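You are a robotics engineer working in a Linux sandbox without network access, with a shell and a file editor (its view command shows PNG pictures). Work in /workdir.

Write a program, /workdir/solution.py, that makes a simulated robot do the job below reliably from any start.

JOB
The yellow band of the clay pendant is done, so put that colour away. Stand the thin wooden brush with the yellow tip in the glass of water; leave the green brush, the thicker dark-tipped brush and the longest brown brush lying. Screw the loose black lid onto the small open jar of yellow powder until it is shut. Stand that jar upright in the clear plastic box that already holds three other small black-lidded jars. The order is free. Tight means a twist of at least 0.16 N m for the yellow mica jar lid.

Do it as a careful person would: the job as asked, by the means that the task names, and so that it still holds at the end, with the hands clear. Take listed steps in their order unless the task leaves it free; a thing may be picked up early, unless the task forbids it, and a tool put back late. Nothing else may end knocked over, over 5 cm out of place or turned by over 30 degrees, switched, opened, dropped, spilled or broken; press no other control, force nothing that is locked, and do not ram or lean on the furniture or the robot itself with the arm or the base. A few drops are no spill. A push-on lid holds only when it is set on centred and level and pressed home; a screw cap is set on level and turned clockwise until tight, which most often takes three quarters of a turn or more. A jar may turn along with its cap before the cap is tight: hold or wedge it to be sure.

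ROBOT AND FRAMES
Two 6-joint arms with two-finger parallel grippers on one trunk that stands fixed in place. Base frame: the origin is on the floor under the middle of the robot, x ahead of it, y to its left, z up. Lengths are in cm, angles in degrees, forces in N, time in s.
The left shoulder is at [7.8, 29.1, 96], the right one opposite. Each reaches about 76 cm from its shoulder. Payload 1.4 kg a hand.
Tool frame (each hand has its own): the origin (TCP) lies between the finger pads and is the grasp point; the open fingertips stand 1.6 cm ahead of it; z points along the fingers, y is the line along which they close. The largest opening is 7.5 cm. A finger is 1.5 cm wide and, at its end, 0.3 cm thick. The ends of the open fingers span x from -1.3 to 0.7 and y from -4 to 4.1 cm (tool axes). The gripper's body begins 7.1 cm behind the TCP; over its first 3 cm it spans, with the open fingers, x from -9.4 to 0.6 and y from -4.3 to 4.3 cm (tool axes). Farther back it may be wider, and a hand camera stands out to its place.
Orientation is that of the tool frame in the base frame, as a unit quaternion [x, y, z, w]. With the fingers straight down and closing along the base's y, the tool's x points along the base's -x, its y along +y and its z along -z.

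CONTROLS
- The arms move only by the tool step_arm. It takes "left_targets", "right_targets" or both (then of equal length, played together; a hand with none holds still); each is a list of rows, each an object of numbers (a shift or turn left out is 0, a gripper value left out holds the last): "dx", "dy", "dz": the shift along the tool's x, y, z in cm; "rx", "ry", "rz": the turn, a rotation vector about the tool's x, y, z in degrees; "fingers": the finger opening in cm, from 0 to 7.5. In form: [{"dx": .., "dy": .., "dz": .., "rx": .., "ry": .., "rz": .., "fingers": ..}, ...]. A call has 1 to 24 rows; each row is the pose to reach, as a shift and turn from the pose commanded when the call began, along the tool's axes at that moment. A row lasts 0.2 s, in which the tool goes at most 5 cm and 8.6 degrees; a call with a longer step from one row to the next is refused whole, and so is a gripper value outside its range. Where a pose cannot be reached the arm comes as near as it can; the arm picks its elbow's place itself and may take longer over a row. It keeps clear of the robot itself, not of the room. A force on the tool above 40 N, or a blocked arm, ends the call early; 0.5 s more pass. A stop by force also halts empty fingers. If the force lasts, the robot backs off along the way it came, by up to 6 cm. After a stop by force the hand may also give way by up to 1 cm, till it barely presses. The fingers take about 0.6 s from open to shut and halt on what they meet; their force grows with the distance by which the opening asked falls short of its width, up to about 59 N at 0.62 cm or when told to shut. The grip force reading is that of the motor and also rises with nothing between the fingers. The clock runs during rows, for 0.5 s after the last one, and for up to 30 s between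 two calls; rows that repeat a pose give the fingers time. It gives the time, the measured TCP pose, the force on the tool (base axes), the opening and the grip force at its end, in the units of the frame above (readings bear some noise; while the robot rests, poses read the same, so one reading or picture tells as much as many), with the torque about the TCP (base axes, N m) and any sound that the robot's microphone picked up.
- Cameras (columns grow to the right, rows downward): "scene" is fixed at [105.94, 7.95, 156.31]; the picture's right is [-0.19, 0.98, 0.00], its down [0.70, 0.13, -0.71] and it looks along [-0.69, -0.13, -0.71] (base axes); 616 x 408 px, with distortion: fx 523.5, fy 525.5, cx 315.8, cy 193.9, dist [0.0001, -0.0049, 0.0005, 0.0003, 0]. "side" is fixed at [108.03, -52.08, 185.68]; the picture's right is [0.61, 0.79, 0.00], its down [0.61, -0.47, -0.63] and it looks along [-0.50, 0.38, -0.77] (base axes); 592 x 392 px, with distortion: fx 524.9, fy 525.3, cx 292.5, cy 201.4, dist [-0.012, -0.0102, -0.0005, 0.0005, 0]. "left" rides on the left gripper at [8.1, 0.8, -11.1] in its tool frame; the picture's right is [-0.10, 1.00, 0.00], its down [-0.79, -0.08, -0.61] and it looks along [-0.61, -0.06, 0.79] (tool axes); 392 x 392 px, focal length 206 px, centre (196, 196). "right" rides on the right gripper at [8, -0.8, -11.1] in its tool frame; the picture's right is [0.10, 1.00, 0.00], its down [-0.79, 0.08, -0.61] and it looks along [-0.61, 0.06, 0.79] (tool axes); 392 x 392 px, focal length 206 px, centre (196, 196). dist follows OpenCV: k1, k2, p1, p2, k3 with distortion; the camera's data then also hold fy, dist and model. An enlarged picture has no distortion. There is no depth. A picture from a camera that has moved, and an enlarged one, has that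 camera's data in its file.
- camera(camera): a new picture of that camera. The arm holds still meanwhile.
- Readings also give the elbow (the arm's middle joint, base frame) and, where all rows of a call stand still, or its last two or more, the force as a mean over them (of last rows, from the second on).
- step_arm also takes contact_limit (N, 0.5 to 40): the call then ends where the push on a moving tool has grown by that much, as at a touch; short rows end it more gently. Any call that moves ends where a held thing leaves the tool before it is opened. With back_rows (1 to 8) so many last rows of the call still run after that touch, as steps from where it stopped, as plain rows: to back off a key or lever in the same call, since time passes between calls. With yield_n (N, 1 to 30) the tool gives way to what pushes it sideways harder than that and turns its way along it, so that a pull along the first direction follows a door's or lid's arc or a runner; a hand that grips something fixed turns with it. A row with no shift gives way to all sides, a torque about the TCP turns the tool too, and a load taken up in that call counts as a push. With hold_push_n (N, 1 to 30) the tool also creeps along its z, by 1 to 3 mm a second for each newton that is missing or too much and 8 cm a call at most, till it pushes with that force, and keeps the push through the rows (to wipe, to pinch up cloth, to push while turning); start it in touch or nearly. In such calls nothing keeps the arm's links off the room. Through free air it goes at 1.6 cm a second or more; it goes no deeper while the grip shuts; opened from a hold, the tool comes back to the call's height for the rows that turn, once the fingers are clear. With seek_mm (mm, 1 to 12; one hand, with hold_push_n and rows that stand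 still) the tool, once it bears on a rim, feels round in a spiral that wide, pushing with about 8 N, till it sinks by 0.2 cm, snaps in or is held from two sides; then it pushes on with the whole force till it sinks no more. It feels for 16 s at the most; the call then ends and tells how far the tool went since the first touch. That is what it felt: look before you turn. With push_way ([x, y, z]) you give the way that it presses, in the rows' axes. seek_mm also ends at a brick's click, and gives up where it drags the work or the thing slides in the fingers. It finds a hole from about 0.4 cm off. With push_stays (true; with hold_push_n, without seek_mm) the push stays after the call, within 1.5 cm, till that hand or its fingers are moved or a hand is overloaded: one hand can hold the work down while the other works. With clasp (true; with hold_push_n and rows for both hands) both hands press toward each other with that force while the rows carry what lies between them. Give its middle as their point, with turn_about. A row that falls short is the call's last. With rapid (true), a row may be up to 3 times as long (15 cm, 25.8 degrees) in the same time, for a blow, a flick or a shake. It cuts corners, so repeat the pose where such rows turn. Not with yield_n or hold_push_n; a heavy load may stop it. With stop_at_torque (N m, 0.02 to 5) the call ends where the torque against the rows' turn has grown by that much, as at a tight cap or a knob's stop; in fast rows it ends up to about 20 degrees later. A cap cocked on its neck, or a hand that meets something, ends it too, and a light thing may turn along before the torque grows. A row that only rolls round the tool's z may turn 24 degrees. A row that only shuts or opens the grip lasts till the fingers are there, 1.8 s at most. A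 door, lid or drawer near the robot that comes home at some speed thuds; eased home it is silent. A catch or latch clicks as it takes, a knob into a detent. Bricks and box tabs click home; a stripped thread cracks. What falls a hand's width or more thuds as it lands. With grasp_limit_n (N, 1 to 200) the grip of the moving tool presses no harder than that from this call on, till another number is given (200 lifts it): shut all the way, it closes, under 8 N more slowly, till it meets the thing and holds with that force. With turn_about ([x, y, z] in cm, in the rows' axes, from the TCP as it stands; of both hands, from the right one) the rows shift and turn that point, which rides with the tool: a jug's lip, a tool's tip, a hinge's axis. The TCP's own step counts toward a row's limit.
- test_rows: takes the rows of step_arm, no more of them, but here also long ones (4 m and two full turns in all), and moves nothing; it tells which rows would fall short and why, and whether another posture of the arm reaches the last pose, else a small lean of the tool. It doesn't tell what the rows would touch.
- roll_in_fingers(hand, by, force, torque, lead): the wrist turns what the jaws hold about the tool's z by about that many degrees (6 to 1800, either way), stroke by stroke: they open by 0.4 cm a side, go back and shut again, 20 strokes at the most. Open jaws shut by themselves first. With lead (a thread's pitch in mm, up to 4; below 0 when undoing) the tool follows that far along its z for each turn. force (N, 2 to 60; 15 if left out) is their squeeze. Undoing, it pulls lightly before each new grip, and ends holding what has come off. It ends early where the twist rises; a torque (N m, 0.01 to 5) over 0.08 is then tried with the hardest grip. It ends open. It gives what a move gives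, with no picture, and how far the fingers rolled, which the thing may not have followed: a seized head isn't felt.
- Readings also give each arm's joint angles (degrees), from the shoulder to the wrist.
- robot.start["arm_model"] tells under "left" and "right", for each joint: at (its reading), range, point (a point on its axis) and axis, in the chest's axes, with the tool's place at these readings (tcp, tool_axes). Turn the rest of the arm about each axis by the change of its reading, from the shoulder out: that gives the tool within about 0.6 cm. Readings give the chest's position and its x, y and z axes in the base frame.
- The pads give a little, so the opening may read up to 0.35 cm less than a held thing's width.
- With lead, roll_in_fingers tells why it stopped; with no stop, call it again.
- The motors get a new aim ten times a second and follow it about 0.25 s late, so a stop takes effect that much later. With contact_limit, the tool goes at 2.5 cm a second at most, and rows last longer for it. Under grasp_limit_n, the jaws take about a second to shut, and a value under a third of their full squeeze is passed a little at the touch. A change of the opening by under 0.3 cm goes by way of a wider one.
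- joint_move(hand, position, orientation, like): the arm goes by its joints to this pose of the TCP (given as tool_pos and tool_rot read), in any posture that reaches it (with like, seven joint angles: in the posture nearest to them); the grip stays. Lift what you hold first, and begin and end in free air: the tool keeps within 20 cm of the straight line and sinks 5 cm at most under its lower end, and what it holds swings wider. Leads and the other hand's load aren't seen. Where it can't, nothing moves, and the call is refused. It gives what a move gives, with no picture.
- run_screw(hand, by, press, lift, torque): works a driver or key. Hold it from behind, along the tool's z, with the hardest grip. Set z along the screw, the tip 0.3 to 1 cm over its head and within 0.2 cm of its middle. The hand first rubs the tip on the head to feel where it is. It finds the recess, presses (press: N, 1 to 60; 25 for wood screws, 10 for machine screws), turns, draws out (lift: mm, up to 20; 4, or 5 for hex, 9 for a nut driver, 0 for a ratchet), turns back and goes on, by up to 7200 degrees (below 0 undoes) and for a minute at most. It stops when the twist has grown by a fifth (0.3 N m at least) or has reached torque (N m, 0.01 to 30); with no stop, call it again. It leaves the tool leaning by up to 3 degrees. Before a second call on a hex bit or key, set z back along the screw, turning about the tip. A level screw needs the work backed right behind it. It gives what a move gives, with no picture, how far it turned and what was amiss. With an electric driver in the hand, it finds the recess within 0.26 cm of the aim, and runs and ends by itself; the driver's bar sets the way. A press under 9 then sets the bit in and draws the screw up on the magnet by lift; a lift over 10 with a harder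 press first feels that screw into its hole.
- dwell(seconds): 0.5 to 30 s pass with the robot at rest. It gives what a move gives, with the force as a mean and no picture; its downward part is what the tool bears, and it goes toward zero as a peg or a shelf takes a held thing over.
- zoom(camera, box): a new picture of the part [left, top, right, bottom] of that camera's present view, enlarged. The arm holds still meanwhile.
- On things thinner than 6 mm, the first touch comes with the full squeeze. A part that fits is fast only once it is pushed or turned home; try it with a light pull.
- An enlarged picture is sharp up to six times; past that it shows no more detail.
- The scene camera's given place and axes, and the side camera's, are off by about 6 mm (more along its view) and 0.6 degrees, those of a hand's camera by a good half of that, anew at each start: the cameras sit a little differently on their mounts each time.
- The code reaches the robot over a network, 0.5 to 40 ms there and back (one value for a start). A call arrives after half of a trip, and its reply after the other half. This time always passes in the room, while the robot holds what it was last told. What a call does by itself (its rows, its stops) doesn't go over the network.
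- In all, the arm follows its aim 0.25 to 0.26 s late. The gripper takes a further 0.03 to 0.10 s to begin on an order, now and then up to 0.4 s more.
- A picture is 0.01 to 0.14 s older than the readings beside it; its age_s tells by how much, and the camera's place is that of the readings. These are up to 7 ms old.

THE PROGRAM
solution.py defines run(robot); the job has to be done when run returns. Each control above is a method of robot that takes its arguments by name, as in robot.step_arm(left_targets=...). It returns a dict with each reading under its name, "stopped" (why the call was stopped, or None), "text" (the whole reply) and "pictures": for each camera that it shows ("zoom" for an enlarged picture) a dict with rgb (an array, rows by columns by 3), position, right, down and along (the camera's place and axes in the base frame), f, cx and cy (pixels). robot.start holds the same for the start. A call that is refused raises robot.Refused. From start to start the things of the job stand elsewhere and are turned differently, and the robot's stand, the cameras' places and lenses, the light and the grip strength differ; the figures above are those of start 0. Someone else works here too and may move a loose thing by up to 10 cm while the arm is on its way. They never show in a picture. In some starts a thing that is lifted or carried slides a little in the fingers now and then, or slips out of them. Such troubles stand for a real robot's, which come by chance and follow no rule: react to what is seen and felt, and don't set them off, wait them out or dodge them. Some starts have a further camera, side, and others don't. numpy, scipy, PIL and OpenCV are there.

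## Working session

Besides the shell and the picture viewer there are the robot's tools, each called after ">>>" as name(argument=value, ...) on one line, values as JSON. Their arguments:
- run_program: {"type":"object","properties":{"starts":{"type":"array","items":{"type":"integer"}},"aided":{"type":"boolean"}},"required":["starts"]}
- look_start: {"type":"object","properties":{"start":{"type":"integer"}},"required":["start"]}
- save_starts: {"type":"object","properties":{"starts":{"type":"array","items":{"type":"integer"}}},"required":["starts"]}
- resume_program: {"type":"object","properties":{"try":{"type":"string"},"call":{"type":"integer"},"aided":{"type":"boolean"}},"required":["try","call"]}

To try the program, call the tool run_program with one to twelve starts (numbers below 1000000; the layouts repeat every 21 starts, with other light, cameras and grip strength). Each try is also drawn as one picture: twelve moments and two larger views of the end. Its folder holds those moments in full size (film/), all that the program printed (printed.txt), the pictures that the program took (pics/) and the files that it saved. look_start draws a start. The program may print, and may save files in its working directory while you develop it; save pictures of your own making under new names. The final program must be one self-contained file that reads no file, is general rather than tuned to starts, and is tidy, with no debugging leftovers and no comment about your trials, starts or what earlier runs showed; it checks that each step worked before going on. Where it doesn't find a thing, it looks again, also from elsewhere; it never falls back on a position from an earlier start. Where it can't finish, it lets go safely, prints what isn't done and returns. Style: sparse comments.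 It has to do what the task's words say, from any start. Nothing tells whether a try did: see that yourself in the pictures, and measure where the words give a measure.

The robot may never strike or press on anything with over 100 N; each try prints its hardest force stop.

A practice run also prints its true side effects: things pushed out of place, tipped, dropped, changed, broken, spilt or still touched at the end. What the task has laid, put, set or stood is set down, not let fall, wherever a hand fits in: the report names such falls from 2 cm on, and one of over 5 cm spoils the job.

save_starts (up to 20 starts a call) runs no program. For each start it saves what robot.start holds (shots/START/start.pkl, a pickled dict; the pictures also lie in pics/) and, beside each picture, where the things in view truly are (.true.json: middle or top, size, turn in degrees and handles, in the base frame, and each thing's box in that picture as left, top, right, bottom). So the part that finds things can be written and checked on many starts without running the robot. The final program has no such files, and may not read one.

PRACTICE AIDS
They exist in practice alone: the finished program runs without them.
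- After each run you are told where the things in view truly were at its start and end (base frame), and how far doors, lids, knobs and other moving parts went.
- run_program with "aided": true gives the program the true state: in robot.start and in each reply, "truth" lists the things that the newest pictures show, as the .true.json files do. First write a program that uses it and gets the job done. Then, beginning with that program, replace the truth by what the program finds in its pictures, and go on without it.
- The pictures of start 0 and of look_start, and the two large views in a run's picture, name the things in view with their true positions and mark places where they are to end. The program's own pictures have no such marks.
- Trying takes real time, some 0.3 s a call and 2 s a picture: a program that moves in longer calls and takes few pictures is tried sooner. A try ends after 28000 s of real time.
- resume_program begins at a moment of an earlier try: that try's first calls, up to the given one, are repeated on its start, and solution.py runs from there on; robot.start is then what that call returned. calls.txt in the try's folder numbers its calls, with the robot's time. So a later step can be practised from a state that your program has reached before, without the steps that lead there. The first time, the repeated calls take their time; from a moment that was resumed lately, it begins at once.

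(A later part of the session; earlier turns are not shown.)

```bash
cd /workdir && cat src/p7_job.py
```

```text
# ---------------------------------------------------------------- the job

SURVEY = {"left": [(40, 24, 95, 10, 0), (50, 14, 93, -20, 18), (41, 6, 93.5, -35, 8), (39, 14, 93, -85, 0), (42, 16, 93, 45, 0)],
          "right": [(42, -22, 96, 0, 5), (54, -16, 95, 10, 25), (52, -2, 94, 35, 32), (42, -4, 95, 40, 15)]}
PARK = {"left": np.array([26.0, 30, 100]), "right": np.array([26.0, -30, 100])}
CRUISE = 14.0
OPENING = 4.6
YAWS = range(-180, 180, 10)


class Hold:
    """A thing in a hand: its reference point and axes in the tool frame, and where it was taken from."""

    def __init__(self, name, arm, place):
        self.name, self.arm, self.home = name, arm, place
        self.point, self.axes = arm.R.T @ (place - arm.p), arm.R.T
        self.pose, self.gap = (arm.p, arm.R), arm.gap

    @property
    def place(self):
        return self.arm.p + self.arm.R @ self.point

    def upright(self, yaw):
        """The hand's attitude that holds the thing as it lay, at that yaw."""
        return turn([0, 0, yaw - yaw_of(self.axes.T)]) @ self.axes.T

    def check(self):
        if self.arm.gap < 0.5 * self.gap:
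            raise Trouble(f"the {self.name} slipped out of the fingers")


def yaw_of(R):
    return bearing(np.cross(R[:, 1], UP))


class Job:
    def __init__(self, robot):
        self.robot = robot
        self.left, self.right = self.arms = Arm(robot, "left"), Arm(robot, "right")
        self.overhead = Overhead(robot)
        self.level, self.relief = WORKTOP, None
        self.known, self.last_seen = {}, {}
        self.hold, self.capped = None, False

    # ------------------------------------------------------------ looking

    def tour(self, arm, tips=None):
        views = []
        for x, y, z, yaw, tilt in SURVEY[arm.side]:
            arm.swing(np.array([x, y, z], float), attitude(yaw, tilt))
            views.append(arm.look())
            if tips is not None:
                tips.append(arm.look([98, 100, 294, 296]))
        self.park(arm)
        return views

    def survey(self):
        views = [self.overhead.look()] + [arm.look() for arm in self.arms]
        self.right.swing(PARK["right"], attitude(0))
        for arm in self.arms:
            tips = []
            views += self.tour(arm, tips)
            place_camera(arm, tips)
        for reach in (9, 3.5):
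            spots, _ = calibrate(views, self.arms, View(self.robot.start["pictures"]["scene"]), reach)
        self.overhead.C, self.overhead.R = views[0].C, views[0].R
        self.level = float(np.percentile(spots[:, 2], 30))
        self.relief = Relief(views, self.level)
        for name in ("glass", "jar", "lid", "brush", "box"):
            self.note(name, FINDERS[name](views, self.level))
        for k, ends in enumerate(find_rods(views, self.level)):
            if self.known["brush"] is None or self.relief.posts["brush"].clearance(ends.mean(0)[None]) > 0.5:
                self.relief.add(k, Post(ends + 0.35 * UP, 0.35))
        return views

    def note(self, name, place):
        """Keep where a thing is, or with None that this isn't known."""
        self.known[name] = place
        self.relief.posts.pop(name, None)
        if place is not None:
            self.last_seen[name] = place
            if name == "box":
                self.relief.paint(place, 0.8, BOX_HEIGHT)
            elif name == "brush":
                self.relief.add(name, Post(place + 0.35 * UP, 0.35))
            else:
                self.relief.add(name, Post(place, RADIUS[name]))

    def glances(self, centre):
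        """Fresh views of the surroundings of a place, from the scene camera and the nearer hand."""
        for arm in self.arms:
            self.park(arm)
        views = [self.overhead.look_at(centre, 16, 18, 8)]
        arm = min(self.arms, key=lambda a: apart(a.chain.points[0], centre))
        radial = bearing(centre - arm.chain.points[0])
        for yaw, back in ((radial - 50, -3), (radial, 4), (radial, -6), (radial + 50, -3)):
            p = at_height(centre - back * heading(yaw), self.level + CRUISE + 2)
            arm.swing(p, arm.leaning(p, attitude(yaw)))
            views.append(arm.look())
        return views

    def need(self, name):
        """Where a thing is; if that isn't known, it is looked for near its last place and then everywhere."""
        kind = "closed jar" if name == "jar" and self.capped else name
        if self.known[name] is None and name in self.last_seen:
            centre = np.reshape(self.last_seen[name], (-1, 3)).mean(0)
            self.note(name, FINDERS[kind](self.glances(centre), self.level))
        if self.known[name] is None:
            for arm in self.arms:
                self.park(arm)
            views = [self.overhead.look()] + self.tour(self.left) + self.tour(self.right)
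            self.note(name, FINDERS[kind](views, self.level))
        if self.known[name] is None:
            raise Trouble(f"the {name} was not found")
        return self.known[name]

    def approach(self, name, go, measure):
        """Bring a hand to a thing and measure it from there; follows it if it has been moved meanwhile."""
        for _ in range(4):
            place = self.need(name)
            arm = go(place)
            self.note(name, measure(arm, place))
            if self.known[name] is not None:
                return arm, self.known[name]
            print(f"The {name} is not where it was; looking for it.")
        raise Trouble(f"the {name} could not be seen from close by")

    # ------------------------------------------------------------ moving

    def choose(self, options, gap, but=(), load=np.zeros((0, 3)), most=70):
        """Of options (cost, arm, poses, ...), the one in reach whose poses crowd other things least; or None."""
        points = np.concatenate([hand_points(gap), load])
        costs = [o[0] + max(self.relief.crowding(points @ R.T + p, but) for p, R in o[2]) for o in options]
        for k in np.argsort(costs):
            if costs[k] < most and all(options[k][1].reaches(*pose) for pose in options[k][2]):
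                return options[k]
        return None

    def rise(self, arm, height=CRUISE):
        if arm.p[2] < self.level + height - 1.5:
            up = at_height(arm.p, self.level + height)
            arm.move(up, arm.leaning(up, arm.R))

    def park(self, arm):
        if apart(arm.p, PARK[arm.side]) > 5:
            self.rise(arm)
            arm.swing(PARK[arm.side], arm.leaning(PARK[arm.side], attitude(0)))

    def travel(self, arm, p, R, fingers=None):
        self.park(self.right if arm is self.left else self.left)
        if apart(arm.p, p) > 1.5 or abs(wrap(yaw_of(arm.R) - yaw_of(R))) > 100 or fingers is not None:
            self.rise(arm)
            over = at_height(p, max(p[2], self.level + CRUISE))
            arm.swing(over, arm.leaning(over, R), fingers)
        if self.hold:
            self.hold.check()
        arm.move(p, R, within=0.25)

    # ------------------------------------------------------------ round things

    def grasps(self, name, top, arms, tilts):
        """The best grip on a lid or jar: (cost, arm, poses)."""
        options = []
        for arm, yaw, tilt in itertools.product(arms, YAWS, tilts):
            if abs(wrap(yaw - bearing(top - arm.chain.points[0]))) < 110:
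                R = attitude(yaw, tilt)
                p = top - 0.1 * R[:, 0] + (0.45 - (0 if name == "lid" else 1.35 * min(tilt / 30, 1))) * UP
                options.append((0.2 * tilt, arm, [(p, R), (p + 3 * UP, R)]))
        return self.choose(options, OPENING, but=[name])

    def take(self, name, arms, tilts):
        kind = "closed jar" if name == "jar" and self.capped else name
        plan = {}

        def go(top):
            grasp = self.grasps(name, top, arms, tilts)
            if grasp is None:
                raise Trouble(f"there is no way to grip the {name}")
            _, arm, ((p, R), hover) = grasp
            plan.update(offset=p - top, R=R)
            self.travel(arm, *hover, fingers=OPENING)
            return arm

        arm, top = self.approach(name, go, lambda arm, top: MEASURES[kind](arm.look_at(top - UP, 4), top))
        arm.move(top + plan["offset"], plan["R"], within=0.15)
        arm.grip(0, 200)
        self.note(name, None)
        if not 2.9 < arm.gap < 3.9:
            arm.grip(OPENING)
            raise Trouble(f"the fingers missed the {name}")
        self.hold = Hold(name, arm, top)
        arm.move(arm.p + 3 * UP, plan["R"])
        self.hold.check()

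    def set_down(self, top, R):
        """Lower the held thing until it stands with its top there, and let go."""
        hold, arm = self.hold, self.hold.arm
        p = top - R @ hold.point
        arm.move(p + 0.5 * UP, R, within=0.2)
        hold.check()
        arm.move(p - 0.35 * UP, R, speed=0.3)
        self.release(OPENING)
        arm.move(at_height(arm.p, p[2] + 3), R, speed=1)
        self.note(hold.name, top)

    def release(self, gap):
        arm = self.hold.arm
        arm.relax()
        arm.grip(gap)
        self.hold = None

    def put(self, suits=lambda top: True):
        """Stand the held thing on a free spot near where it was taken, if possible on one that suits."""
        hold, arm = self.hold, self.hold.arm
        height = CLOSED_HEIGHT if hold.name == "jar" and self.capped else HEIGHT[hold.name]
        spots = [hold.home, *ring(hold.home, 0.7, 8)[0], *self.relief.free_spots(2.2)]
        tops = [at_height(spot, self.level + 0.1 + height) for spot in spots]
        base = ring(-height * UP, RADIUS[hold.name], 16)[0]
        tops.sort(key=lambda top: self.relief.crowding(top + base) + apart(top, hold.home))
        for test in (suits, lambda top: True):
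            for top in tops[:80]:
                attitudes = [hold.upright(yaw) for yaw in YAWS if abs(wrap(yaw - bearing(top - arm.chain.points[0]))) < 110]
                choice = self.choose([(0, arm, [(top - R @ hold.point + rise * UP, R) for rise in (0, 3)]) for R in attitudes], OPENING, most=25)
                if choice and test(top):
                    self.travel(arm, *choice[2][1])
                    return self.set_down(top, choice[2][0][1])
        raise Trouble(f"there is no room to set the {hold.name} down")

    # ------------------------------------------------------------ closing the jar

    def twist(self, top):
        """The left hand's best quarter turn over the jar: (cost, arm, poses)."""
        p = top + 1.1 * UP
        options = [(abs(wrap(yaw - 45 - bearing(top - self.left.chain.points[0]))) / -45, self.left,
                    [(p, attitude(yaw - a)) for a in (0, 45, 90)] + [(p + 3 * UP, attitude(yaw))]) for yaw in YAWS]
        return self.choose(options, 3.6, but=["jar", "lid"])

    def cap_jar(self):
        arm, plan = self.left, {}
        self.take("lid", [arm], [0])
        hold = self.hold

        def go(top):
            twist = self.twist(top)
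            if twist is None:
                raise Trouble("the hand cannot turn the lid where the jar stands")
            plan["R"] = twist[2][0][1]
            self.travel(arm, top + 4.6 * UP, plan["R"])
            return arm

        def measure(arm, top):
            hold.check()
            view = arm.look_at(top + 1.5 * UP, 4.5)
            axes = arm.R @ hold.axes
            lid, _ = fit(view, lambda v, t: lid_edges(v, t, axes), hold.place, 0.5)
            hold.point = arm.R.T @ (lid - arm.p)
            view.hide(np.concatenate([ring(lid - h * axes[:, 2], LID_RADIUS + 0.1, axes=axes)[0] for h in (0, LID_HEIGHT)]))
            return MEASURES["jar"](view, top)

        for _ in range(6):
            _, top = self.approach("jar", go, measure)
            if self.seat_lid(top, plan["R"]):
                self.capped, hold.name, hold.home = True, "jar", top
                self.note("jar", None)
                return
            arm.move(arm.p + 1.5 * UP, speed=0.5)
        raise Trouble("the lid does not go onto the jar")

    def seat_lid(self, top, R):
        """Press the lid lightly on the jar's mouth and twist it, so that it slips over the neck."""
        arm, hold = self.left, self.hold
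        arm.move(top + (LID_HEIGHT + 0.35) * UP - R @ hold.point, R, within=0.1)
        hold.check()
        pressed = top + (LID_HEIGHT - 0.75) * UP
        arm.move(pressed - R @ hold.point, R, speed=0.15)
        for _ in range(3):
            log("twist", arm, top[2] + LID_HEIGHT - hold.place[2], apart(hold.place, top), hold.point)
            if top[2] + LID_HEIGHT - hold.place[2] > 0.45:
                pressed = top + (LID_HEIGHT - 1.3) * UP
            arm.screw(pressed - R @ hold.point, R, pressed, 30, step=5.0)
            R = turn([0, 0, -30]) @ R
        log("twist", arm, top[2] + LID_HEIGHT - hold.place[2], apart(hold.place, top))
        if top[2] + LID_HEIGHT - hold.place[2] < 0.45:
            return False
        arm.move(top + (LID_HEIGHT - 1.4) * UP - R @ hold.point, R, speed=0.15)
        log("seated", arm, top[2] + LID_HEIGHT - hold.place[2], apart(hold.place, top))
        return True

    def meeting(self):
        """Poses in the air in which the left hand turns the lid and the right holds the jar from below."""
        options = []
        for x, y, rise, way in itertools.product((35, 38, 41, 44), (10, 15, 20), (19, 21, 23), (80, 90, 100)):
            p, lean = np.array([x, y, self.level + rise]), turn(35 * np.cross(UP, heading(way)))
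            turning = [(p, lean @ attitude(way - 35 - a)) for a in (0, 45, 90)]
            R = attitude(way, 90)
            holding = [(p - 3.6 * lean[:, 2] - back * R[:, 2], R) for back in (0, 3, 6, 9)]
            options.append((0.3 * rise - 0.1 * x + abs(way - 90) / 10, self.right, holding, turning))
        while options:
            choice = self.choose(options, 6.5)
            if choice is None:
                break
            if all(self.left.reaches(*pose) for pose in choice[3]):
                return choice[3][0], choice[2][0][1]
            options = [o for o in options if o is not choice]
        raise Trouble("the hands have no room to meet")

    def tighten(self):
        left, right, hold = self.left, self.right, self.hold
        (p, R), holding = self.meeting()
        left.move(left.p + 2.5 * UP, left.leaning(left.p + 2.5 * UP, attitude(yaw_of(left.R))), speed=1)
        self.travel(left, p, R)
        hold.check()
        axis = -R[:, 2]
        foot = hold.place - (CLOSED_HEIGHT + 0.15) * axis
        back = foot + 0.6 * axis - 9 * holding[:, 2]
        right.swing(back + 4 * UP, holding, fingers=6.5)
        right.move(back, holding)
        right.move(foot + 0.6 * axis - 4.5 * holding[:, 2], holding, within=0.25)
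        seen, score = fit(right.look_at(foot + 1.5 * axis, 4), lambda v, t: foot_edges(v, t, left.R), foot, 0.9, 0.7)
        log("foot", right, seen - foot, score)
        right.move(foot + 0.6 * axis, holding, within=0.15, speed=1)
        try:
            stopped = False
            for _ in range(9):
                right.grip(0, 200)
                hold.check()
                if not 2.9 < right.gap < 3.9:
                    raise Trouble("the right hand did not get hold of the jar")
                went = left.screw(left.p, R, hold.place, 90, step=3.0, stop_at_torque=0.3)
                log("turn", left, went)
                if stopped and left.stopped and went < 25:
                    return
                stopped = bool(left.stopped)
                hold.check()
                right.grip(5.5)
                left.screw(left.p, left.R, hold.place, -went)
                left.move(p, R, within=0.2)
            raise Trouble("the lid does not get tight")
        finally:
            right.grip(6)
            right.move(back, holding)
            right.move(back + 4 * UP, holding)
            self.park(right)

    def close_jar(self):
        if self.capped:
            self.take("jar", [self.left], [0])
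        else:
            self.cap_jar()
        self.tighten()
        self.put(lambda top: self.grasps('jar', top, [self.right], [42]))

    # ------------------------------------------------------------ the box

    def berths(self, corners, arms, attitudes):
        """The best place for the jar in the box: (cost, arm, poses, top)."""
        origin, a, b = corners[0], corners[1] - corners[0], corners[3] - corners[0]
        steps = [np.arange(2.6, np.linalg.norm(side) - 2.5, 0.7) for side in (a, b)]
        tops = [at_height(origin + i * unit(a) + j * unit(b), self.level + 0.15 + CLOSED_HEIGHT) for i, j in itertools.product(*steps)]
        around = np.concatenate([ring(-2.5 * UP, r, 16)[0] for r in (1.0, 1.9, 2.7)])
        tops = sorted((self.relief.crowding(top + around), k, top) for k, top in enumerate(tops))[:12]
        options = [(0.3 * cost + extra, arm, [(top - 0.9 * UP + rise * UP, R) for rise in (0, 4)], top, tilt)
                   for (cost, _, top), arm, (extra, R, tilt) in itertools.product(tops, arms, attitudes)
                   if abs(wrap(yaw_of(R) - bearing(top - arm.chain.points[0]))) < 50]
        choice = self.choose(options, OPENING, but=["jar"])
        if choice is None:
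            raise Trouble("there is no room for the jar in the box")
        return choice

    def box_jar(self):
        attitudes = [(0.3 * tilt, attitude(yaw, tilt), tilt) for yaw in YAWS for tilt in (0, 15, 30, 35, 40, 45, 50)]
        berth = self.berths(self.need("box"), self.arms, attitudes)
        log("berth", berth[1], berth[3], berth[4], yaw_of(berth[2][0][1]))
        self.take("jar", [berth[1]], range(berth[4] + 2, 56, 4))
        hold, arm, plan = self.hold, self.hold.arm, {}

        def go(corners):
            plan["berth"] = self.berths(corners, [arm], [(0, hold.upright(yaw), 0) for yaw in range(-180, 180, 5)])
            self.travel(arm, *plan["berth"][2][1])
            return arm

        self.approach("box", go, lambda arm, corners: MEASURES["box"](arm.look(), corners))
        log("berth", arm, plan["berth"][3])
        self.set_down(plan["berth"][3], plan["berth"][2][0][1])
        arm.look_at(plan["berth"][3], 5)

    # ------------------------------------------------------------ the brush

    def stand_brush(self):
        plan = {}

        def go(ends):
            way = unit(ends[1] - ends[0])
            options = []
            for arm, length, tilt in itertools.product(self.arms, (10.5, 11.5, 12.5, 13.5), (10, 20)):
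                R = attitude(bearing(way), tilt)
                p = at_height(ends[0] + length * way, self.level + 0.05) - R @ APEX
                options.append((0.1 * tilt + abs(length - 11.5) + apart(p, arm.chain.points[0]) / 10, arm, [(p, R), (p + 3 * UP, R)], length, tilt))
            grasp = self.choose(options, 1.9, but=["brush"])
            if grasp is None:
                raise Trouble("there is no way to grip the brush")
            plan.update(length=grasp[3], tilt=grasp[4])
            self.travel(grasp[1], *grasp[2][1], fingers=1.9)
            return grasp[1]

        arm, ends = self.approach("brush", go, lambda arm, ends: MEASURES["brush"](arm.look(), ends))
        way = unit(ends[1] - ends[0])
        R = attitude(bearing(way), plan["tilt"])
        p = at_height(ends[0] + plan["length"] * way, ends[0][2] - 0.35) - R @ APEX
        arm.move(p + 0.9 * UP, R, within=0.15)
        arm.move(p - 0.1 * UP, R, speed=0.3)
        log("brush down", arm)
        arm.grip(0, 30)
        log("brush grip", arm)
        self.note("brush", None)
        if not 0.15 < arm.gap < 0.9:
            arm.grip(1.9)
            raise Trouble("the fingers missed the brush")
        hold = self.hold = Hold("brush", arm, ends[0])
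        arm.move(arm.p + 3 * UP, R, speed=1)
        log("brush up", arm)
        hold.check()
        arm.look()

        def stance(rim, yaw):
            R = turn([0, 0, yaw]) @ turn([0, -BRUSH_RISE, 0]) @ turn([0, 0, -bearing(way)]) @ hold.axes.T
            return rim - (GLASS_DEPTH - 0.2) * UP - 1.9 * heading(yaw) - R @ hold.point, R

        def carry(rim):
            options = []
            for yaw in YAWS:
                p, R = stance(rim, yaw)
                options.append((abs(wrap(yaw - bearing(rim - arm.chain.points[0]))) / 30, arm,
                                [(p, R), (p - 5 * R[:, 2], R), (p + (GLASS_DEPTH + 2) * UP, R)], yaw))
            choice = self.choose(options, 3, but=["glass"])
            if choice is None:
                raise Trouble("the hand has no room at the glass")
            plan["yaw"] = choice[3]
            self.rise(arm, 19)
            self.travel(arm, *choice[2][2])
            return arm

        _, rim = self.approach("glass", carry, lambda arm, rim: MEASURES["glass"](arm.look(), rim))
        log("over glass", arm)
        self.overhead.look_at(rim, 8, height=20)
        p, R = stance(rim, plan["yaw"])
        arm.move(p + 1.0 * UP, R, within=0.2)
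        hold.check()
        arm.look()
        arm.move(p, R, speed=0.3)
        log("in glass", arm)
        self.release(3)
        arm.move(arm.p - 5 * R[:, 2] + UP, R, speed=1)
        arm.look()
        self.rise(arm, 22)

    def let_go(self):
        """Put back whatever a hand still holds."""
        hold = self.hold
        if hold is None:
            return
        if hold.arm.gap < 0.5 * hold.gap:
            self.release(5)
        elif hold.name == "brush":
            p, R = hold.pose
            self.rise(hold.arm, 19)
            self.travel(hold.arm, p + 3 * UP, R)
            hold.arm.move(p, R, speed=0.5)
            self.release(1.9)
        else:
            self.put()


def run(robot):
    job = Job(robot)
    job.survey()
    for step, aim in ((job.close_jar, "screw the lid on"), (job.box_jar, "stand the jar in the box"), (job.stand_brush, "stand the brush in the glass")):
        for _ in range(3):
            try:
                step()
                break
            except (Trouble, robot.Refused) as trouble:
                print(f"Trying to {aim}: {trouble}.")
                job.let_go()
        else:
            print(f"Not done: {aim}.")
    for arm in job.arms:
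        job.park(arm)
```

```bash
cd /workdir && cat src/p6_things.py; cat aid.py build.py devwrap.py dlog.py ds.py off.py
```

```text
# ---------------------------------------------------------------- finding things

def covered(views, margin=0.0):
    """The part of the searched area that the scene camera's view (the first) shows."""
    grid = Grid(1)
    row, column, rows, columns = cv2.boundingRect(np.uint8(views[0].top(WORKTOP, grid)[1].T))
    return grid.x + row, grid.x + row + rows - 1, grid.y + column, grid.y + column + columns - 1


def merged(views, z, grid):
    """The median of the views laid onto the level z."""
    tops = [view.top(z, grid) for view in views]
    stack = np.sort([np.where(valid[..., None], rgb, np.uint8(255)) for rgb, valid in tops], 0)
    count = np.sum([valid for _, valid in tops], 0)[None, ..., None]
    middle = [np.take_along_axis(stack, k, 0)[0] for k in (np.maximum(count - 1, 0) // 2, count // 2 % len(views))]
    return np.mean(middle, 0, dtype=np.float32)


def edge_field(views, z, grid):
    """The edges that the views agree on at the level z, as complex numbers with twice the angle of their normals."""
    total, count = np.zeros(grid.shape, np.complex64), np.zeros(grid.shape, np.float32)
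    for view in views:
        rgb, valid = view.top(z, grid)
        valid = cv2.erode(np.uint8(valid), np.ones((5, 5))) > 0
        if valid.any():
            tone = cv2.GaussianBlur(np.log(rgb.astype(np.float32) + 12), (0, 0), 0.6)
            a, b = cv2.Sobel(tone, -1, 0, 1), cv2.Sobel(tone, -1, 1, 0)
            aa, bb, ab = (cv2.GaussianBlur(m @ np.ones(3, np.float32), (0, 0), 0.8) for m in (a * a, b * b, a * b))
            total += valid * (aa - bb + 2j * ab) / (aa + bb + 3 * np.median((aa + bb)[valid]) + 1e-3)
            count += valid
    return total / (count + 1)


def peaks(score, grid, z, spacing, count):
    size = 2 * int(spacing * grid.res) + 1
    rows, columns = np.nonzero((score == cv2.dilate(score, np.ones((size, size)))) & (score > 0))
    order = np.argsort(-score[rows, columns])[:count]
    return list(zip(score[rows, columns][order], grid.place(rows[order], columns[order], z)))


def circles(views, z, radius, count=12):
    """The likeliest centres of a circle on the level z, with their scores."""
    grid = Grid(8, covered(views))
    field, steps = edge_field(views, z, grid), np.arange(-int(radius + 1) * 8, int(radius + 1) * 8 + 1) / 8
    offset = steps[:, None] + 1j * steps
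    kernel = np.exp(-((np.abs(offset) - radius) / 0.12) ** 2 + 2j * np.angle(offset))
    score = sum(cv2.filter2D(np.float32(part(field)), -1, part(kernel)) for part in (np.real, np.imag)) / np.abs(kernel).sum()
    return peaks(score, grid, z, 1.0, count)


def yellowness(rgb):
    r, g, b = np.moveaxis(np.asarray(rgb, np.float32) + 6, -1, 0)
    return np.clip((np.minimum(r, g) - b) / np.maximum(r, g) * 5 - 2, 0, 1) * np.clip(4 - np.abs(np.log(r / g) - 0.1) * 12, 0, 1)


def colours(views, points):
    """Per view that shows most of these points, their colours."""
    seen = [(view, view.pixel(points)) for view in views]
    return [view.sample(view.rgb, pixels)[view.shows(pixels)] for view, pixels in seen if view.shows(pixels).mean() > 0.6]


def disc(centre, radii):
    return np.concatenate([ring(centre, radius, 20)[0] for radius in radii])


def is_black(views, top):
    """Whether the disc of a lid is dark; in some views it may glare."""
    shades = [np.median(rgb.max(1)) for rgb in colours(views, disc(top, (0.5, 0.9, 1.3)))]
    return np.percentile(shades or [255], 30)


def is_yellow(views, points):
    return np.median([yellowness(rgb).mean() for rgb in colours(views, points)] or [0])


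def darkness(views, z, grid):
    """For each cell of the level z, the part of the views that show something black there."""
    tops = [(rgb.max(2), valid) for rgb, valid in (view.top(z, grid) for view in views) if valid.any()]
    votes = sum(valid & (shade < 0.42 * np.percentile(shade[valid], 65)) for shade, valid in tops)
    return np.float32(votes / (sum(valid for _, valid in tops) + 0.5))


def rectangle(yaw, size):
    return np.array([(1, 1), (1, -1), (-1, -1), (-1, 1)]) * size / 2 @ heading(np.array([yaw, yaw + 90]))


def find_box(views, level):
    """The corners of the clear box's rim: the best rectangle, free on its outside, around a heap of black things."""
    coarse, fine = Grid(3, covered(views)), Grid(10, covered(views))
    dark = cv2.morphologyEx(darkness(views, level + 2.5, coarse), cv2.MORPH_TOPHAT, np.ones((19, 19)))
    heaps = cv2.filter2D(dark, -1, np.float32(cv2.getStructuringElement(cv2.MORPH_ELLIPSE, (29, 29)))) / coarse.res ** 2
    field = edge_field(views, level + BOX_HEIGHT, fine)
    field = cv2.GaussianBlur(np.dstack([field.real, field.imag]).astype(np.float32), (0, 0), 2)

    def along(corners, yaw):
        sides = np.linspace(corners, np.roll(corners, -1, 1), 16, axis=2)[:, :, 1:-1]
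        return (fine.sample(field, sides.reshape(-1, 56, 3)) @ heading(2 * yaw)[:2]).reshape(-1, 4, 14)

    best, found = 0.06, None
    for area, heap in peaks(cv2.GaussianBlur(heaps, (0, 0), 3), coarse, level + BOX_HEIGHT, 5, 12):
        centres = Grid.around(heap, 4.5, 3).places(heap[2]).reshape(-1, 1, 3)
        for yaw in range(0, 180, 2):
            rim, outside = (along(centres + rectangle(yaw, BOX_SIZE + more), yaw) for more in (0, 3))
            sides = rim.mean(2) * [1, -1, 1, -1] - 0.5 * np.abs(outside).mean(2)
            score = np.maximum(sides, 0).prod(1) ** 0.25 * min(area / 22, 1)
            if score.max() > best:
                best, found = score.max(), centres[score.argmax()] + rectangle(yaw, BOX_SIZE)
    return found


def ridge(middle, one_side, other_side):
    """How much the middle stands out from two sides that are alike."""
    standing = np.sqrt(np.maximum(((middle - one_side) * (middle - other_side)).sum(-1), 0))
    return np.maximum(standing - 0.6 * np.linalg.norm(one_side - other_side, axis=-1), 0)


def align_rod(tone, ends, reach):
    """Shift the ends of a line sideways until it runs along the middle of a rod; tone gives the colour at points."""
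    across = unit(np.cross(ends[1] - ends[0], UP))
    for step in (0.1, 0.025):
        shifts = np.array(list(itertools.product(np.arange(-reach, reach + step / 2, step), repeat=2)))
        lines = ends + shifts[..., None] * across
        points = np.linspace(lines[:, 0], lines[:, 1], 40, axis=1)
        sides = [tone(points + offset * across) for offset in (-0.6, 0.6)]
        score = np.mean([ridge(tone(points + offset * across), *sides).mean(1) for offset in (-0.3, -0.15, 0, 0.15, 0.3)], 0)
        ends, reach = lines[score.argmax()], 0.1
    return ends, float(score.max())


def extend_rod(tone, ends):
    """The ends of the rod along which this line runs; it may touch something on one side."""
    way, steps = unit(ends[1] - ends[0]), np.arange(-30, 30, 0.1)
    points, across = ends.mean(0) + steps[:, None] * way, np.cross(way, UP)
    sides = [tone(points + offset * across) for offset in (-0.65, 0.65)]
    standing = np.max([np.linalg.norm(tone(points + offset * across) - side, axis=-1)
                       for offset, side in zip((-0.05, 0.05), sides)], 0)
    on = cv2.morphologyEx(np.uint8(standing > 0.3 * np.median(standing[270:330]) + 0.03)[None], cv2.MORPH_CLOSE, np.ones((1, 5)))[0]
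    runs = np.cumsum(1 - on)
    return points[np.flatnonzero(runs == np.median(runs[290:311]))[[0, -1]]]


SC=[]
def find_rods(views, level):
    """The ends of all thin straight things that lie on the worktop."""
    grid = Grid(10, covered(views))
    image = cv2.GaussianBlur(np.log(merged(views, level + ROD_HEIGHT, grid) + 12), (0, 0), 0.7)
    places, strength = grid.places(level + ROD_HEIGHT), 0
    for angle in range(0, 180, 15):
        sides = [grid.sample(image, places + offset * heading(angle)) for offset in (-0.6, 0.6)]
        strength = np.maximum(strength, ridge(image, *sides))
    lines = cv2.HoughLinesP(np.uint8(strength > 0.25), 1, np.pi / 360, 60, minLineLength=75, maxLineGap=6)
    lines = [] if lines is None else [grid.place(line[1::2], line[::2], level + ROD_HEIGHT) for line in lines[:, 0]]
    rods = []
    for ends in sorted(lines, key=lambda ends: -apart(*ends)):
        if all(Post(rod, 0).clearance(ends.mean(0)[None]) > 0.7 for rod in rods):
            for reach in (0.5, 0.2):
                ends, score = align_rod(lambda points: grid.sample(image, points), ends, reach)
                ends = extend_rod(lambda points: grid.sample(image, points), ends)
            if score > 0.15 and apart(*ends) > 7:
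                rods.append(ends);SC.append(score)
    return rods
NAMES = {"lid": "yellow mica jar lid", "jar": "yellow mica jar", "closed jar": "yellow mica jar lid", "glass": "brush water glass", "brush": "round paint brush", "box": "clear pigment box"}

def true_thing(kind, back=400):
    for reply in [c[2] for c in REC.calls[::-1][:back]] + [REC.start] * (back > 100):
        t = reply.get("truth") if isinstance(reply, dict) else None
        for x in (t["things"] if isinstance(t, dict) else t or []):
            if x["name"] == NAMES[kind]:
                return x

def true_place(kind, back=400):
    x = true_thing(kind, back)
    if x is None:
        return None
    c, way = np.array(x.get("centre", x.get("top")), float), heading(x["yaw"])
    if x.get("tilt", 0) > 10:
        print(kind, "is tilted", x["tilt"], c)
    if kind == "brush":
        return np.array([c + 10 * way, c - 10 * way])
    if kind == "box":
        side = np.cross(UP, way)
        return np.array([c + 7.65 * a * way + 5.65 * b * side for a, b in ((1, 1), (1, -1), (-1, -1), (-1, 1))])
    return c + {"lid": 0.73, "closed jar": 0.73, "jar": 1.6, "glass": 3.8}[kind] * UP

def measure_aided(kind):
    def measure(view, place):
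        now = true_place(kind, 1)
        if now is None:
            now = true_place(kind)
        if np.abs(now - place).max() > 1:
            print("MOVED", kind, len(REC.calls), np.reshape(place, (-1, 3)).mean(0), np.reshape(now, (-1, 3)).mean(0))
            return None
        if kind in ("lid", "closed jar", "jar"):
            p, s = fit(view, jar_edges if kind == "jar" else lid_edges, place, 1)
            log("fit " + kind, view.arm, p - now, s)
            return p
        return now
    return measure

FINDERS = {k: (lambda views, level, k=k: true_place(k)) for k in NAMES}
MEASURES = {k: measure_aided(k) for k in NAMES}

def find_rods(views, level):
    out = []
    for x in REC.start["truth"]["things"] if isinstance(REC.start["truth"], dict) else REC.start["truth"]:
        if x["name"].endswith("paint brush"):
            out.append(np.array(x["centre"]) + np.outer([1, -1], heading(x["yaw"])) * x["size"][0] / 2)
    return out
"""build.py final | dev [extra.py ...] [run:call]"""
import sys,glob
mode=sys.argv[1];extra=[a for a in sys.argv[2:] if a.endswith('.py')];rep=[a for a in sys.argv[2:] if ':' in a]
txt='\n\n'.join(open(f).read().strip('\n')+'\n' for f in sorted(glob.glob('src/p*.py'))+extra)
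if mode=='dev':
    txt+='\n_REPLAY = %r\n'%((rep[0].split(':')[0],int(rep[0].split(':')[1])) if rep else None,)+open('devwrap.py').read()
compile(txt,'solution.py','exec');open('solution.py','w').write(txt);print(len(txt.splitlines()),'lines')


# ================================================================ development wrapper
import pickle as _pickle, time as _time, traceback as _tb
np.set_printoptions(suppress=True, linewidth=220, precision=2)
_run = run


class _Recorder:
    def __init__(self, robot, old, upto):
        self._robot, self._old, self._upto, self.calls = robot, old, upto, []
        self.start = old["start"] if old else robot.start
        self.Refused = robot.Refused
        self._warned = False

    def __getattr__(self, name):
        def call(**kw):
            n = len(self.calls)
            if self._old and n < self._upto:
                oname, okw, reply = self._old["calls"][n]
                if oname != name:
                    raise RuntimeError(f"replay diverges at call {n + 1}: {oname} vs {name}")
                if str(okw) != str(kw) and not self._warned:
                    self._warned = True
                    print("replay args differ from call", n + 1)
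            else:
                try:
                    reply = getattr(self._robot, name)(**kw)
                except self.Refused as e:
                    reply = e.args
            self.calls.append((name, kw, reply))
            if isinstance(reply, tuple):
                raise self.Refused(*reply)
            return reply
        return call


def run(robot):
    old = _pickle.load(open(f"/workdir/runs/{_REPLAY[0]}/rec.pkl", "rb")) if _REPLAY else None
    rec = _Recorder(robot, old, _REPLAY[1] if _REPLAY else 0)
    globals()["REC"] = rec
    try:
        _run(rec)
    except Exception:
        print(_tb.format_exc()[-700:])
    finally:
        _pickle.dump({"start": rec.start, "calls": rec.calls}, open("rec.pkl", "wb"))
        print("calls", len(rec.calls))
def log(tag, a, *more):
    LOG.append(" ".join(map(str, (tag, len(REC.calls), "p", a.p, "tilt", np.round(a.R[:2, 2] * 57.3), "yaw %.0f" % yaw_of(a.R), "F", np.round(a.force), "gap", a.gap, *[np.round(m, 2) for m in more], (a.stopped or "")[17:60]))))
    open("log.txt", "w").write("\n".join(LOG) + "\n")
LOG = []
"""ds.py run.. : replay a run with its own code; cache survey views and later close-ups with truth in tmp/ds_RUN.pkl"""
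import sys,pickle,off,numpy as np
def things(r):
    t=r.get('truth') if isinstance(r,dict) else None
    return {x['name']:x for x in (t['things'] if isinstance(t,dict) else t or [])}
def pack(v): return dict(rgb=v.rgb,C=v.C,R=v.R,f=v.f,c=v.c,mask=v.mask.copy(),side=v.arm.side if v.arm else None,tool=getattr(v,'tool',None),n=getattr(v,'n',0),gap=getattr(v,'gap',0))
def build(run):
    g={};exec(compile(open(f'/workdir/runs/{run}/solution.py').read().split('\n_REPLAY =')[0],'own','exec'),g)
    rb=off.Replay(run);g['REC']=rb;out=dict(close=[]);g['log']=lambda *a:None
    Arm,Job=g['Arm'],g['Job'];look=Arm.look;Relief=g['Relief']
    def relief(views,level):
        out.update(views=[pack(v) for v in views],level=level,calls=len(rb.calls));return Relief(views,level)
    def look2(self,box=None):
        v=look(self,box);v.n=len(rb.calls);v.gap=self.gap
        if 'views' in out: out['close'].append(dict(pack(v),truth=things(rb.calls[-1][2]),held=(J[0].hold.place,J[0].hold.arm.R,J[0].hold.point) if J[0].hold else None))
        return v
    olook=g['Overhead'].look;out['scene']=[]
    def olook2(self,*a,**k):
        v=olook(self,*a,**k);v.n=len(rb.calls)
        if 'views' in out: out['scene'].append(dict(pack(v),truth=things(rb.calls[-1][2])))
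        return v
    init=Job.__init__
    def init2(self,r): init(self,r);J.append(self)
    J=[];Job.__init__=init2;g['Overhead'].look=olook2
    g['Relief']=relief;Arm.look=look2
    try: g['run'](rb)
    except off.End as e: print('END',e)
    t=things(rb.start)
    for c in rb.calls[:out['calls']]: t={**things(c[2]),**t}
    out['truth']=t;pickle.dump(out,open(f'tmp/ds_{run}.pkl','wb'));print(run,out['level'],len(out['views']),len(out['close']),len(t))
def unpack(g,x):
    v=g['View'].__new__(g['View']);v.__dict__.update(x);v.arm=x['side'];return v
def scenes(g,run): return [unpack(g,x) for x in pickle.load(open(f'/workdir/tmp/ds_{run}.pkl','rb'))['scene']]
def load(g,run):
    d=pickle.load(open(f'/workdir/tmp/ds_{run}.pkl','rb'))
    return [unpack(g,x) for x in d['views']],d['level'],d['truth'],[unpack(g,x) for x in d['close']]
RUNS=['026_start0']+['027_start%d'%k for k in (1,2,3,4,5,6,7,9)]
if __name__=='__main__':
    for r in sys.argv[1:] or RUNS: build(r)
"""offline helpers: load(run, extra files) -> namespace with the real code and a replaying robot"""
import glob,pickle,sys,numpy as np
np.set_printoptions(suppress=True,linewidth=220,precision=2)
class End(Exception): pass
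class Replay:
    class Refused(Exception): pass
    def __init__(s,run):
        d=pickle.load(open(f'/workdir/runs/{run}/rec.pkl','rb'));s.start=d['start'];s.old=d['calls'];s.calls=[]
    def __getattr__(s,name):
        def call(**kw):
            if len(s.calls)>=len(s.old): raise End()
            n,k,r=s.old[len(s.calls)]
            if n!=name: raise End(f'diverges at {len(s.calls)+1}: {n} vs {name}')
            s.calls.append((n,k,r))
            if isinstance(r,tuple): raise s.Refused(*r)
            return r
        return call
def code(*extra):
    g={}
    for f in sorted(glob.glob('/workdir/src/p*.py'))+list(extra): exec(compile(open(f).read(),f,'exec'),g)
    return g
def trace(run,*extra,moves=None):
    """replay a run with the present code; returns namespace g and all hand views"""
    if extra==('own',):
        g={};exec(compile(open(f'/workdir/runs/{run}/solution.py').read().split('\n_REPLAY =')[0],'own','exec'),g)
    else: g=code(*extra)
    rb=Replay(run);g['REC']=rb;got=[];Arm=g['Arm'];old=Arm.look;oc=Arm.command
    def look(self,box=None):
        v=old(self,box);v.gap=self.gap;v.n=len(rb.calls);got.append(v);return v
    def command(self,aims,*a,**k):
        q0=self.q.copy();r=oc(self,aims,*a,**k)
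        if moves and len(rb.calls)>=moves: print('   ',len(rb.calls),len(aims),'moved',self.q-q0,'aim-q',self.aim-self.q,'p',self.p)
        return r
    Arm.look=look;Arm.command=command
    try: g['run'](rb)
    except End as e: print('END',e)
    return g,got
def draw(v,*sets,k=2):
    import cv2
    im=cv2.resize(v.rgb,None,fx=k,fy=k)
    for P,c in zip(sets,[(255,0,0),(0,255,0),(0,255,255),(255,0,255),(255,255,0)]*5):
        for u in v.pixel(np.array(P,float).reshape(-1,3)): cv2.circle(im,tuple(int(round(x)) for x in np.clip((u+.5)*k-.5,-1e4,1e4)),1,c,-1)
    return im
```

View /workdir/start0/pics/000_scene.png

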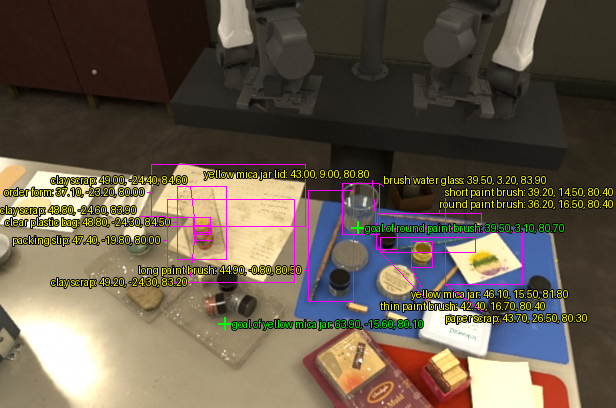

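```bash
cd /workdir && cat rc.py tr.py mont.py t4.py t5.py t6.py; ls runs tmp | head -120; cat runs/027_start1/log.txt
```

```text
"""rc.py run n [n..] : print recorded calls"""
import sys,pickle,numpy as np
np.set_printoptions(suppress=True,linewidth=220,precision=2)
d=pickle.load(open(f'runs/{sys.argv[1]}/rec.pkl','rb'))
for n in sys.argv[2:]:
    name,kw,r=d['calls'][int(n)-1]
    print('==',n,name,{k:(len(v),np.round(list(v[-1].values()),2).tolist()) if 'targets' in k else v for k,v in kw.items()})
    if isinstance(r,tuple): print(r);continue
    side=[s for s in('left','right') if s+'_targets' in kw] or ['left','right']
    print(' | '.join(l for l in r['text'].split('\n') if not l.startswith(('chest',)+tuple({'left','right'}-set(side))) and 'elbow' not in l and 'rot' not in l))
"""tr.py run a b name.. : truth of things along calls"""
import sys,pickle,numpy as np
np.set_printoptions(suppress=True,linewidth=220,precision=2)
d=pickle.load(open(f'runs/{sys.argv[1]}/rec.pkl','rb'))
a,b=int(sys.argv[2]),int(sys.argv[3]);names=sys.argv[4:]
for n in range(a,b+1):
    name,kw,r=d['calls'][n-1]
    if isinstance(r,tuple): print(n,name,r);continue
    t=r.get('truth');t=t['things'] if isinstance(t,dict) else t or []
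    s=''
    for x in t:
        if x['name'] in names: s+=f" | {x['name'][-7:]} {x.get('centre',x.get('top'))} y{x['yaw']} t{x.get('tilt',0)}"
    print(n,name[:6],[k[0] for k in kw if 'targets' in k],s,(r.get('stopped') or '')[:40])
import sys
from PIL import Image, ImageDraw
def mont(files,out,cols=3,scale=1.0,labels=None):
    ims=[Image.open(f).convert('RGB') if isinstance(f,str) else Image.fromarray(f) for f in files]
    ims=[im.resize((int(im.width*scale),int(im.height*scale)),Image.LANCZOS) for im in ims]
    w=max(i.width for i in ims);h=max(i.height for i in ims)
    cols=min(cols,len(ims))
    W=Image.new('RGB',(w*cols,h*((len(ims)+cols-1)//cols)))
    for k,im in enumerate(ims):
        lab=labels[k] if labels else (files[k].split('/')[-1] if isinstance(files[k],str) else str(k))
        ImageDraw.Draw(im).text((3,3),str(lab),fill='red')
        W.paste(im,(k%cols*w,k//cols*h))
    W.save(out)
if __name__=='__main__':
    mont(sys.argv[4:],sys.argv[1],int(sys.argv[2]),float(sys.argv[3]))
import pickle,numpy as np,glob
np.set_printoptions(suppress=True,linewidth=220,precision=2)
for run in ['026_start0']+['027_start%d'%k for k in (1,2,3,4,5,6,7,9)]:
    d=pickle.load(open(f'runs/{run}/rec.pkl','rb'));out=[];last=None
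    for n,(name,kw,r) in enumerate(d['calls']):
        if isinstance(r,tuple): continue
        t=r.get('truth');t=t['things'] if isinstance(t,dict) else t or []
        T={x['name']:x for x in t}
        if 'yellow mica jar' in T and 'yellow mica jar lid' in T:
            a,b=T['yellow mica jar'],T['yellow mica jar lid']
            D=np.linalg.norm(np.array(a['centre'])-b['centre']);y=(b['yaw']-a['yaw']+180)%360-180
            if D<2.6 and (last is None or abs(y-last)>4 or r.get('stopped')): out.append(f"{n+1}:{D:.2f}/{y:.0f}"+('S' if r.get('stopped') else ''));last=y
    print(run,' '.join(out),'end',f'{D:.2f}/{y:.0f}')
    q=np.array([r['right_joint angles'] for n,k,r in d['calls'] if not isinstance(r,tuple) and 'right_joint angles' in r])
    print('   min elbow',q[:,3].min())
print(d['start']['arm_model']['right']['range'])
print(d['start']['truth'] if isinstance(d['start']['truth'],list) else d['start']['truth'].keys())
import off,ds,numpy as np,cv2,sys,time
from mont import mont
g=off.code();globals().update({k:v for k,v in g.items() if not k.startswith('__')})
ims=[]
for run in ds.RUNS:
    views,level,T,close=ds.load(g,run);SC.clear()
    t=time.time();rods=find_rods(views,level);print(run,round(time.time()-t,1));other=[]
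    grid=Grid(10,(25,70,-20,40));im=merged(views,level+0.45,grid).astype(np.uint8)
    for e,sc in zip(rods,SC):
        s=None
        for k,x in T.items():
            if (k.endswith('paint brush') or 'needle' in k):
                w=heading(x['yaw']);d=(e-x['centre']);o=np.argsort(d@w)
                if np.abs(d@np.cross(UP,w)).max()<0.8: s=f"   {k[:5]} {sc:.2f} along {(d@w)[o]-np.array([-.5,.5])*x['size'][0]} across {(d@np.cross(UP,w))[o]}"
        w=unit(e[1]-e[0])
        ys=[is_yellow(views,np.linspace(a,b,8)) for a,b in((e[0]+.3*w,e[0]+1.1*w),(e[0]+5*w,e[1]-5*w),(e[1]-.3*w,e[1]-1.1*w))]
        if s: print(s,np.array(ys))
        else: other.append(f'{e.mean(0)[0]:.0f},{e.mean(0)[1]:.0f}:L{apart(*e):.0f}:{sc:.2f}:y{max(ys):.1f}')
        for p in e: cv2.circle(im,(int((p[1]-grid.y)*10),int((p[0]-grid.x)*10)),2,(255,0,0),-1)
    print('   other',*other)
    ims.append(im)
mont(ims[:4],'tmp/m.png',2,1.2)
import off,ds,numpy as np,cv2,sys,time,itertools
from mont import mont
g=off.code();globals().update({k:v for k,v in g.items() if not k.startswith('__')})
def edges(v,top,axes,r,rt,bev,h):
    parts=[ring(top,rt,60,axes),cylinder(v,top-bev*axes[:,2],r,h-bev,axes,lid=False)]
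    return [np.concatenate(p) for p in zip(*parts)]
D={'hover':[],'held':[],'closed':[]}
for run in ds.RUNS:
    views,level,T,close=ds.load(g,run)
    for v in close:
        if v.f<300 or 'yellow mica jar lid' not in v.truth: continue
        v.L=np.array(v.truth['yellow mica jar lid']['centre'])+0.73*UP
        if v.L[2]<82: D['hover'].append(v)
        elif v.L[2]<84.5: D['closed'].append(v)
        elif v.L[2]<92: D['held'].append(v)
ims=[]
for r,rt,bev,h in [(1.77,1.77,0,1.45),(1.77,1.6,.15,1.5),(1.8,1.65,.15,1.5),(1.8,1.68,.12,1.45),(1.8,1.72,.1,1.45),(1.76,1.68,.1,1.45),(1.76,1.72,.1,1.45),(1.8,1.65,.15,1.55)]:
    s=f'{r} {rt} {bev} {h}'
    for k,vs in D.items():
        R=[fit(v,lambda v,t:edges(v,t,np.eye(3),r,rt,bev,h),v.L,0.7,0.8) for v in vs]
        E=np.array([q-v.L for (q,_),v in zip(R,vs)])
        s+=f' | {k} {np.mean([x[1] for x in R]):.3f} z {E[:,2].mean():.2f}±{E[:,2].std():.2f}'
        if (r,rt,h)==(1.8,1.65,1.5): ims+=[np.uint8((off.draw(vs[i],edges(vs[i],R[i][0],np.eye(3),r,rt,bev,h)[0],k=2)[100:750,50:700]/255)**0.6*255) for i in (2,3)]
    print(s)
mont(ims,'tmp/m.png',3,0.8)
runs:
003_start0
004_start0
005_start0
006_start0
006_start3
007_start0
007_start1
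007_start15
007_start8
008_start0
009_start0
010_start0
011_start3
012_start0
013_start0
014_start0
015_start0
016_start0
017_start0
018_start0
019_start0
020_start0
021_start0
022_start0
023_start0
024_start0
025_start0
026_start0
027_start1
027_start2
027_start3
027_start4
027_start5
027_start6
027_start7
027_start9
028_start3

tmp:
a.png
a.py
b.png
ds_012_start0.pkl
ds_026_start0.pkl
ds_027_start1.pkl
ds_027_start2.pkl
ds_027_start3.pkl
ds_027_start4.pkl
ds_027_start5.pkl
ds_027_start6.pkl
ds_027_start7.pkl
ds_027_start9.pkl
m.png
m0.png
m12.png
m18.png
m2.png
m6.png
sfm.pkl
fit lid 45 p [38.11  4.05 84.95] tilt [0. 0.] yaw 40 F [-1.  1. -0.] gap 4.59 [ 0.05 -0.03 -0.16] 0.47 
fit jar 53 p [41.   10.48 87.89] tilt [-0.  0.] yaw 90 F [-3.  0. -1.] gap 3.42 [-0.05  0.08 -0.02] 0.56 
twist 56 p [40.98 10.76 84.17] tilt [-0.  0.] yaw 90 F [-0. -0.  2.] gap 3.42 0.88 0.06 [ 0.15 -0.02  0.22] 
twist 57 p [40.82 10.83 84.  ] tilt [-1. -0.] yaw 60 F [-5.  2.  3.] gap 3.42 1.05 0.31 [ 0.15 -0.02  0.22] 
twist 58 p [40.98 11.06 84.03] tilt [-0.  0.] yaw 31 F [-5.  3.  2.] gap 3.42 1.02 0.43 [ 0.15 -0.02  0.22] 
twist 59 p [41.42 10.85 84.03] tilt [0. 0.] yaw 0 F [-4.  3.  3.] gap 3.42 1.02 0.33 
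seated 60 p [41.42 10.81 84.01] tilt [0. 0.] yaw 0 F [0. 0. 6.] gap 3.42 1.04 0.3 
foot 68 p [43.85  3.34 96.35] tilt [-0. 57.] yaw 90 F [-3. -3.  1.] gap 6.5 [0.11 0.6  0.27] 0.55 
turn 72 p [44.    9.69 98.91] tilt [ -0. -33.] yaw -40 F [8. 0. 2.] gap 3.42 89.44 
turn 78 p [43.91  9.63 99.02] tilt [  0. -33.] yaw -41 F [ 8. -1.  2.] gap 3.42 89.97 
turn 85 p [44.1   9.64 99.23] tilt [  0. -33.] yaw -34 F [-2.  0. -2.] gap 3.42 83.95 (left hand): the torque grew by the amount 
turn 90 p [44.12  9.88 99.18] tilt [  0. -33.] yaw 59 F [ 5. -1.  3.] gap 3.42 1.3 (left hand): the torque grew by the amount 
berth 105 p [ 25.84 -30.05  99.96] tilt [1. 0.] yaw 1 F [ 1.  1. -1.] gap 5.99 [ 61.85 -18.31  83.87] 30 10.0 
fit closed jar 111 p [42.24 11.71 86.01] tilt [29. 11.] yaw 20 F [2. 5. 0.] gap 4.59 [0.45 0.17 0.  ] 0.69 
berth 119 p [ 61.77 -18.29  87.08] tilt [29.  8.] yaw 15 F [-0. -0.  1.] gap 3.39 [ 61.85 -18.31  83.87] 
brush down 133 p [31.33  8.87 81.7 ] tilt [  1. -20.] yaw -88 F [-3.  1.  5.] gap 1.9 
brush grip 134 p [31.19  8.79 81.72] tilt [  0. -20.] yaw -88 F [-1.  0.  5.] gap 0.39 
brush up 135 p [31.26  8.71 84.76] tilt [  1. -20.] yaw -88 F [ 0.  0. -3.] gap 0.39 
over glass 141 p [ 36.66  -4.6  101.57] tilt [ 36. -43.] yaw -51 F [ 1. -0. -0.] gap 0.39 
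in glass 147 p [36.85 -4.74 92.57] tilt [ 36. -43.] yaw -50 F [ 0. -0.  3.] gap 0.39 
```

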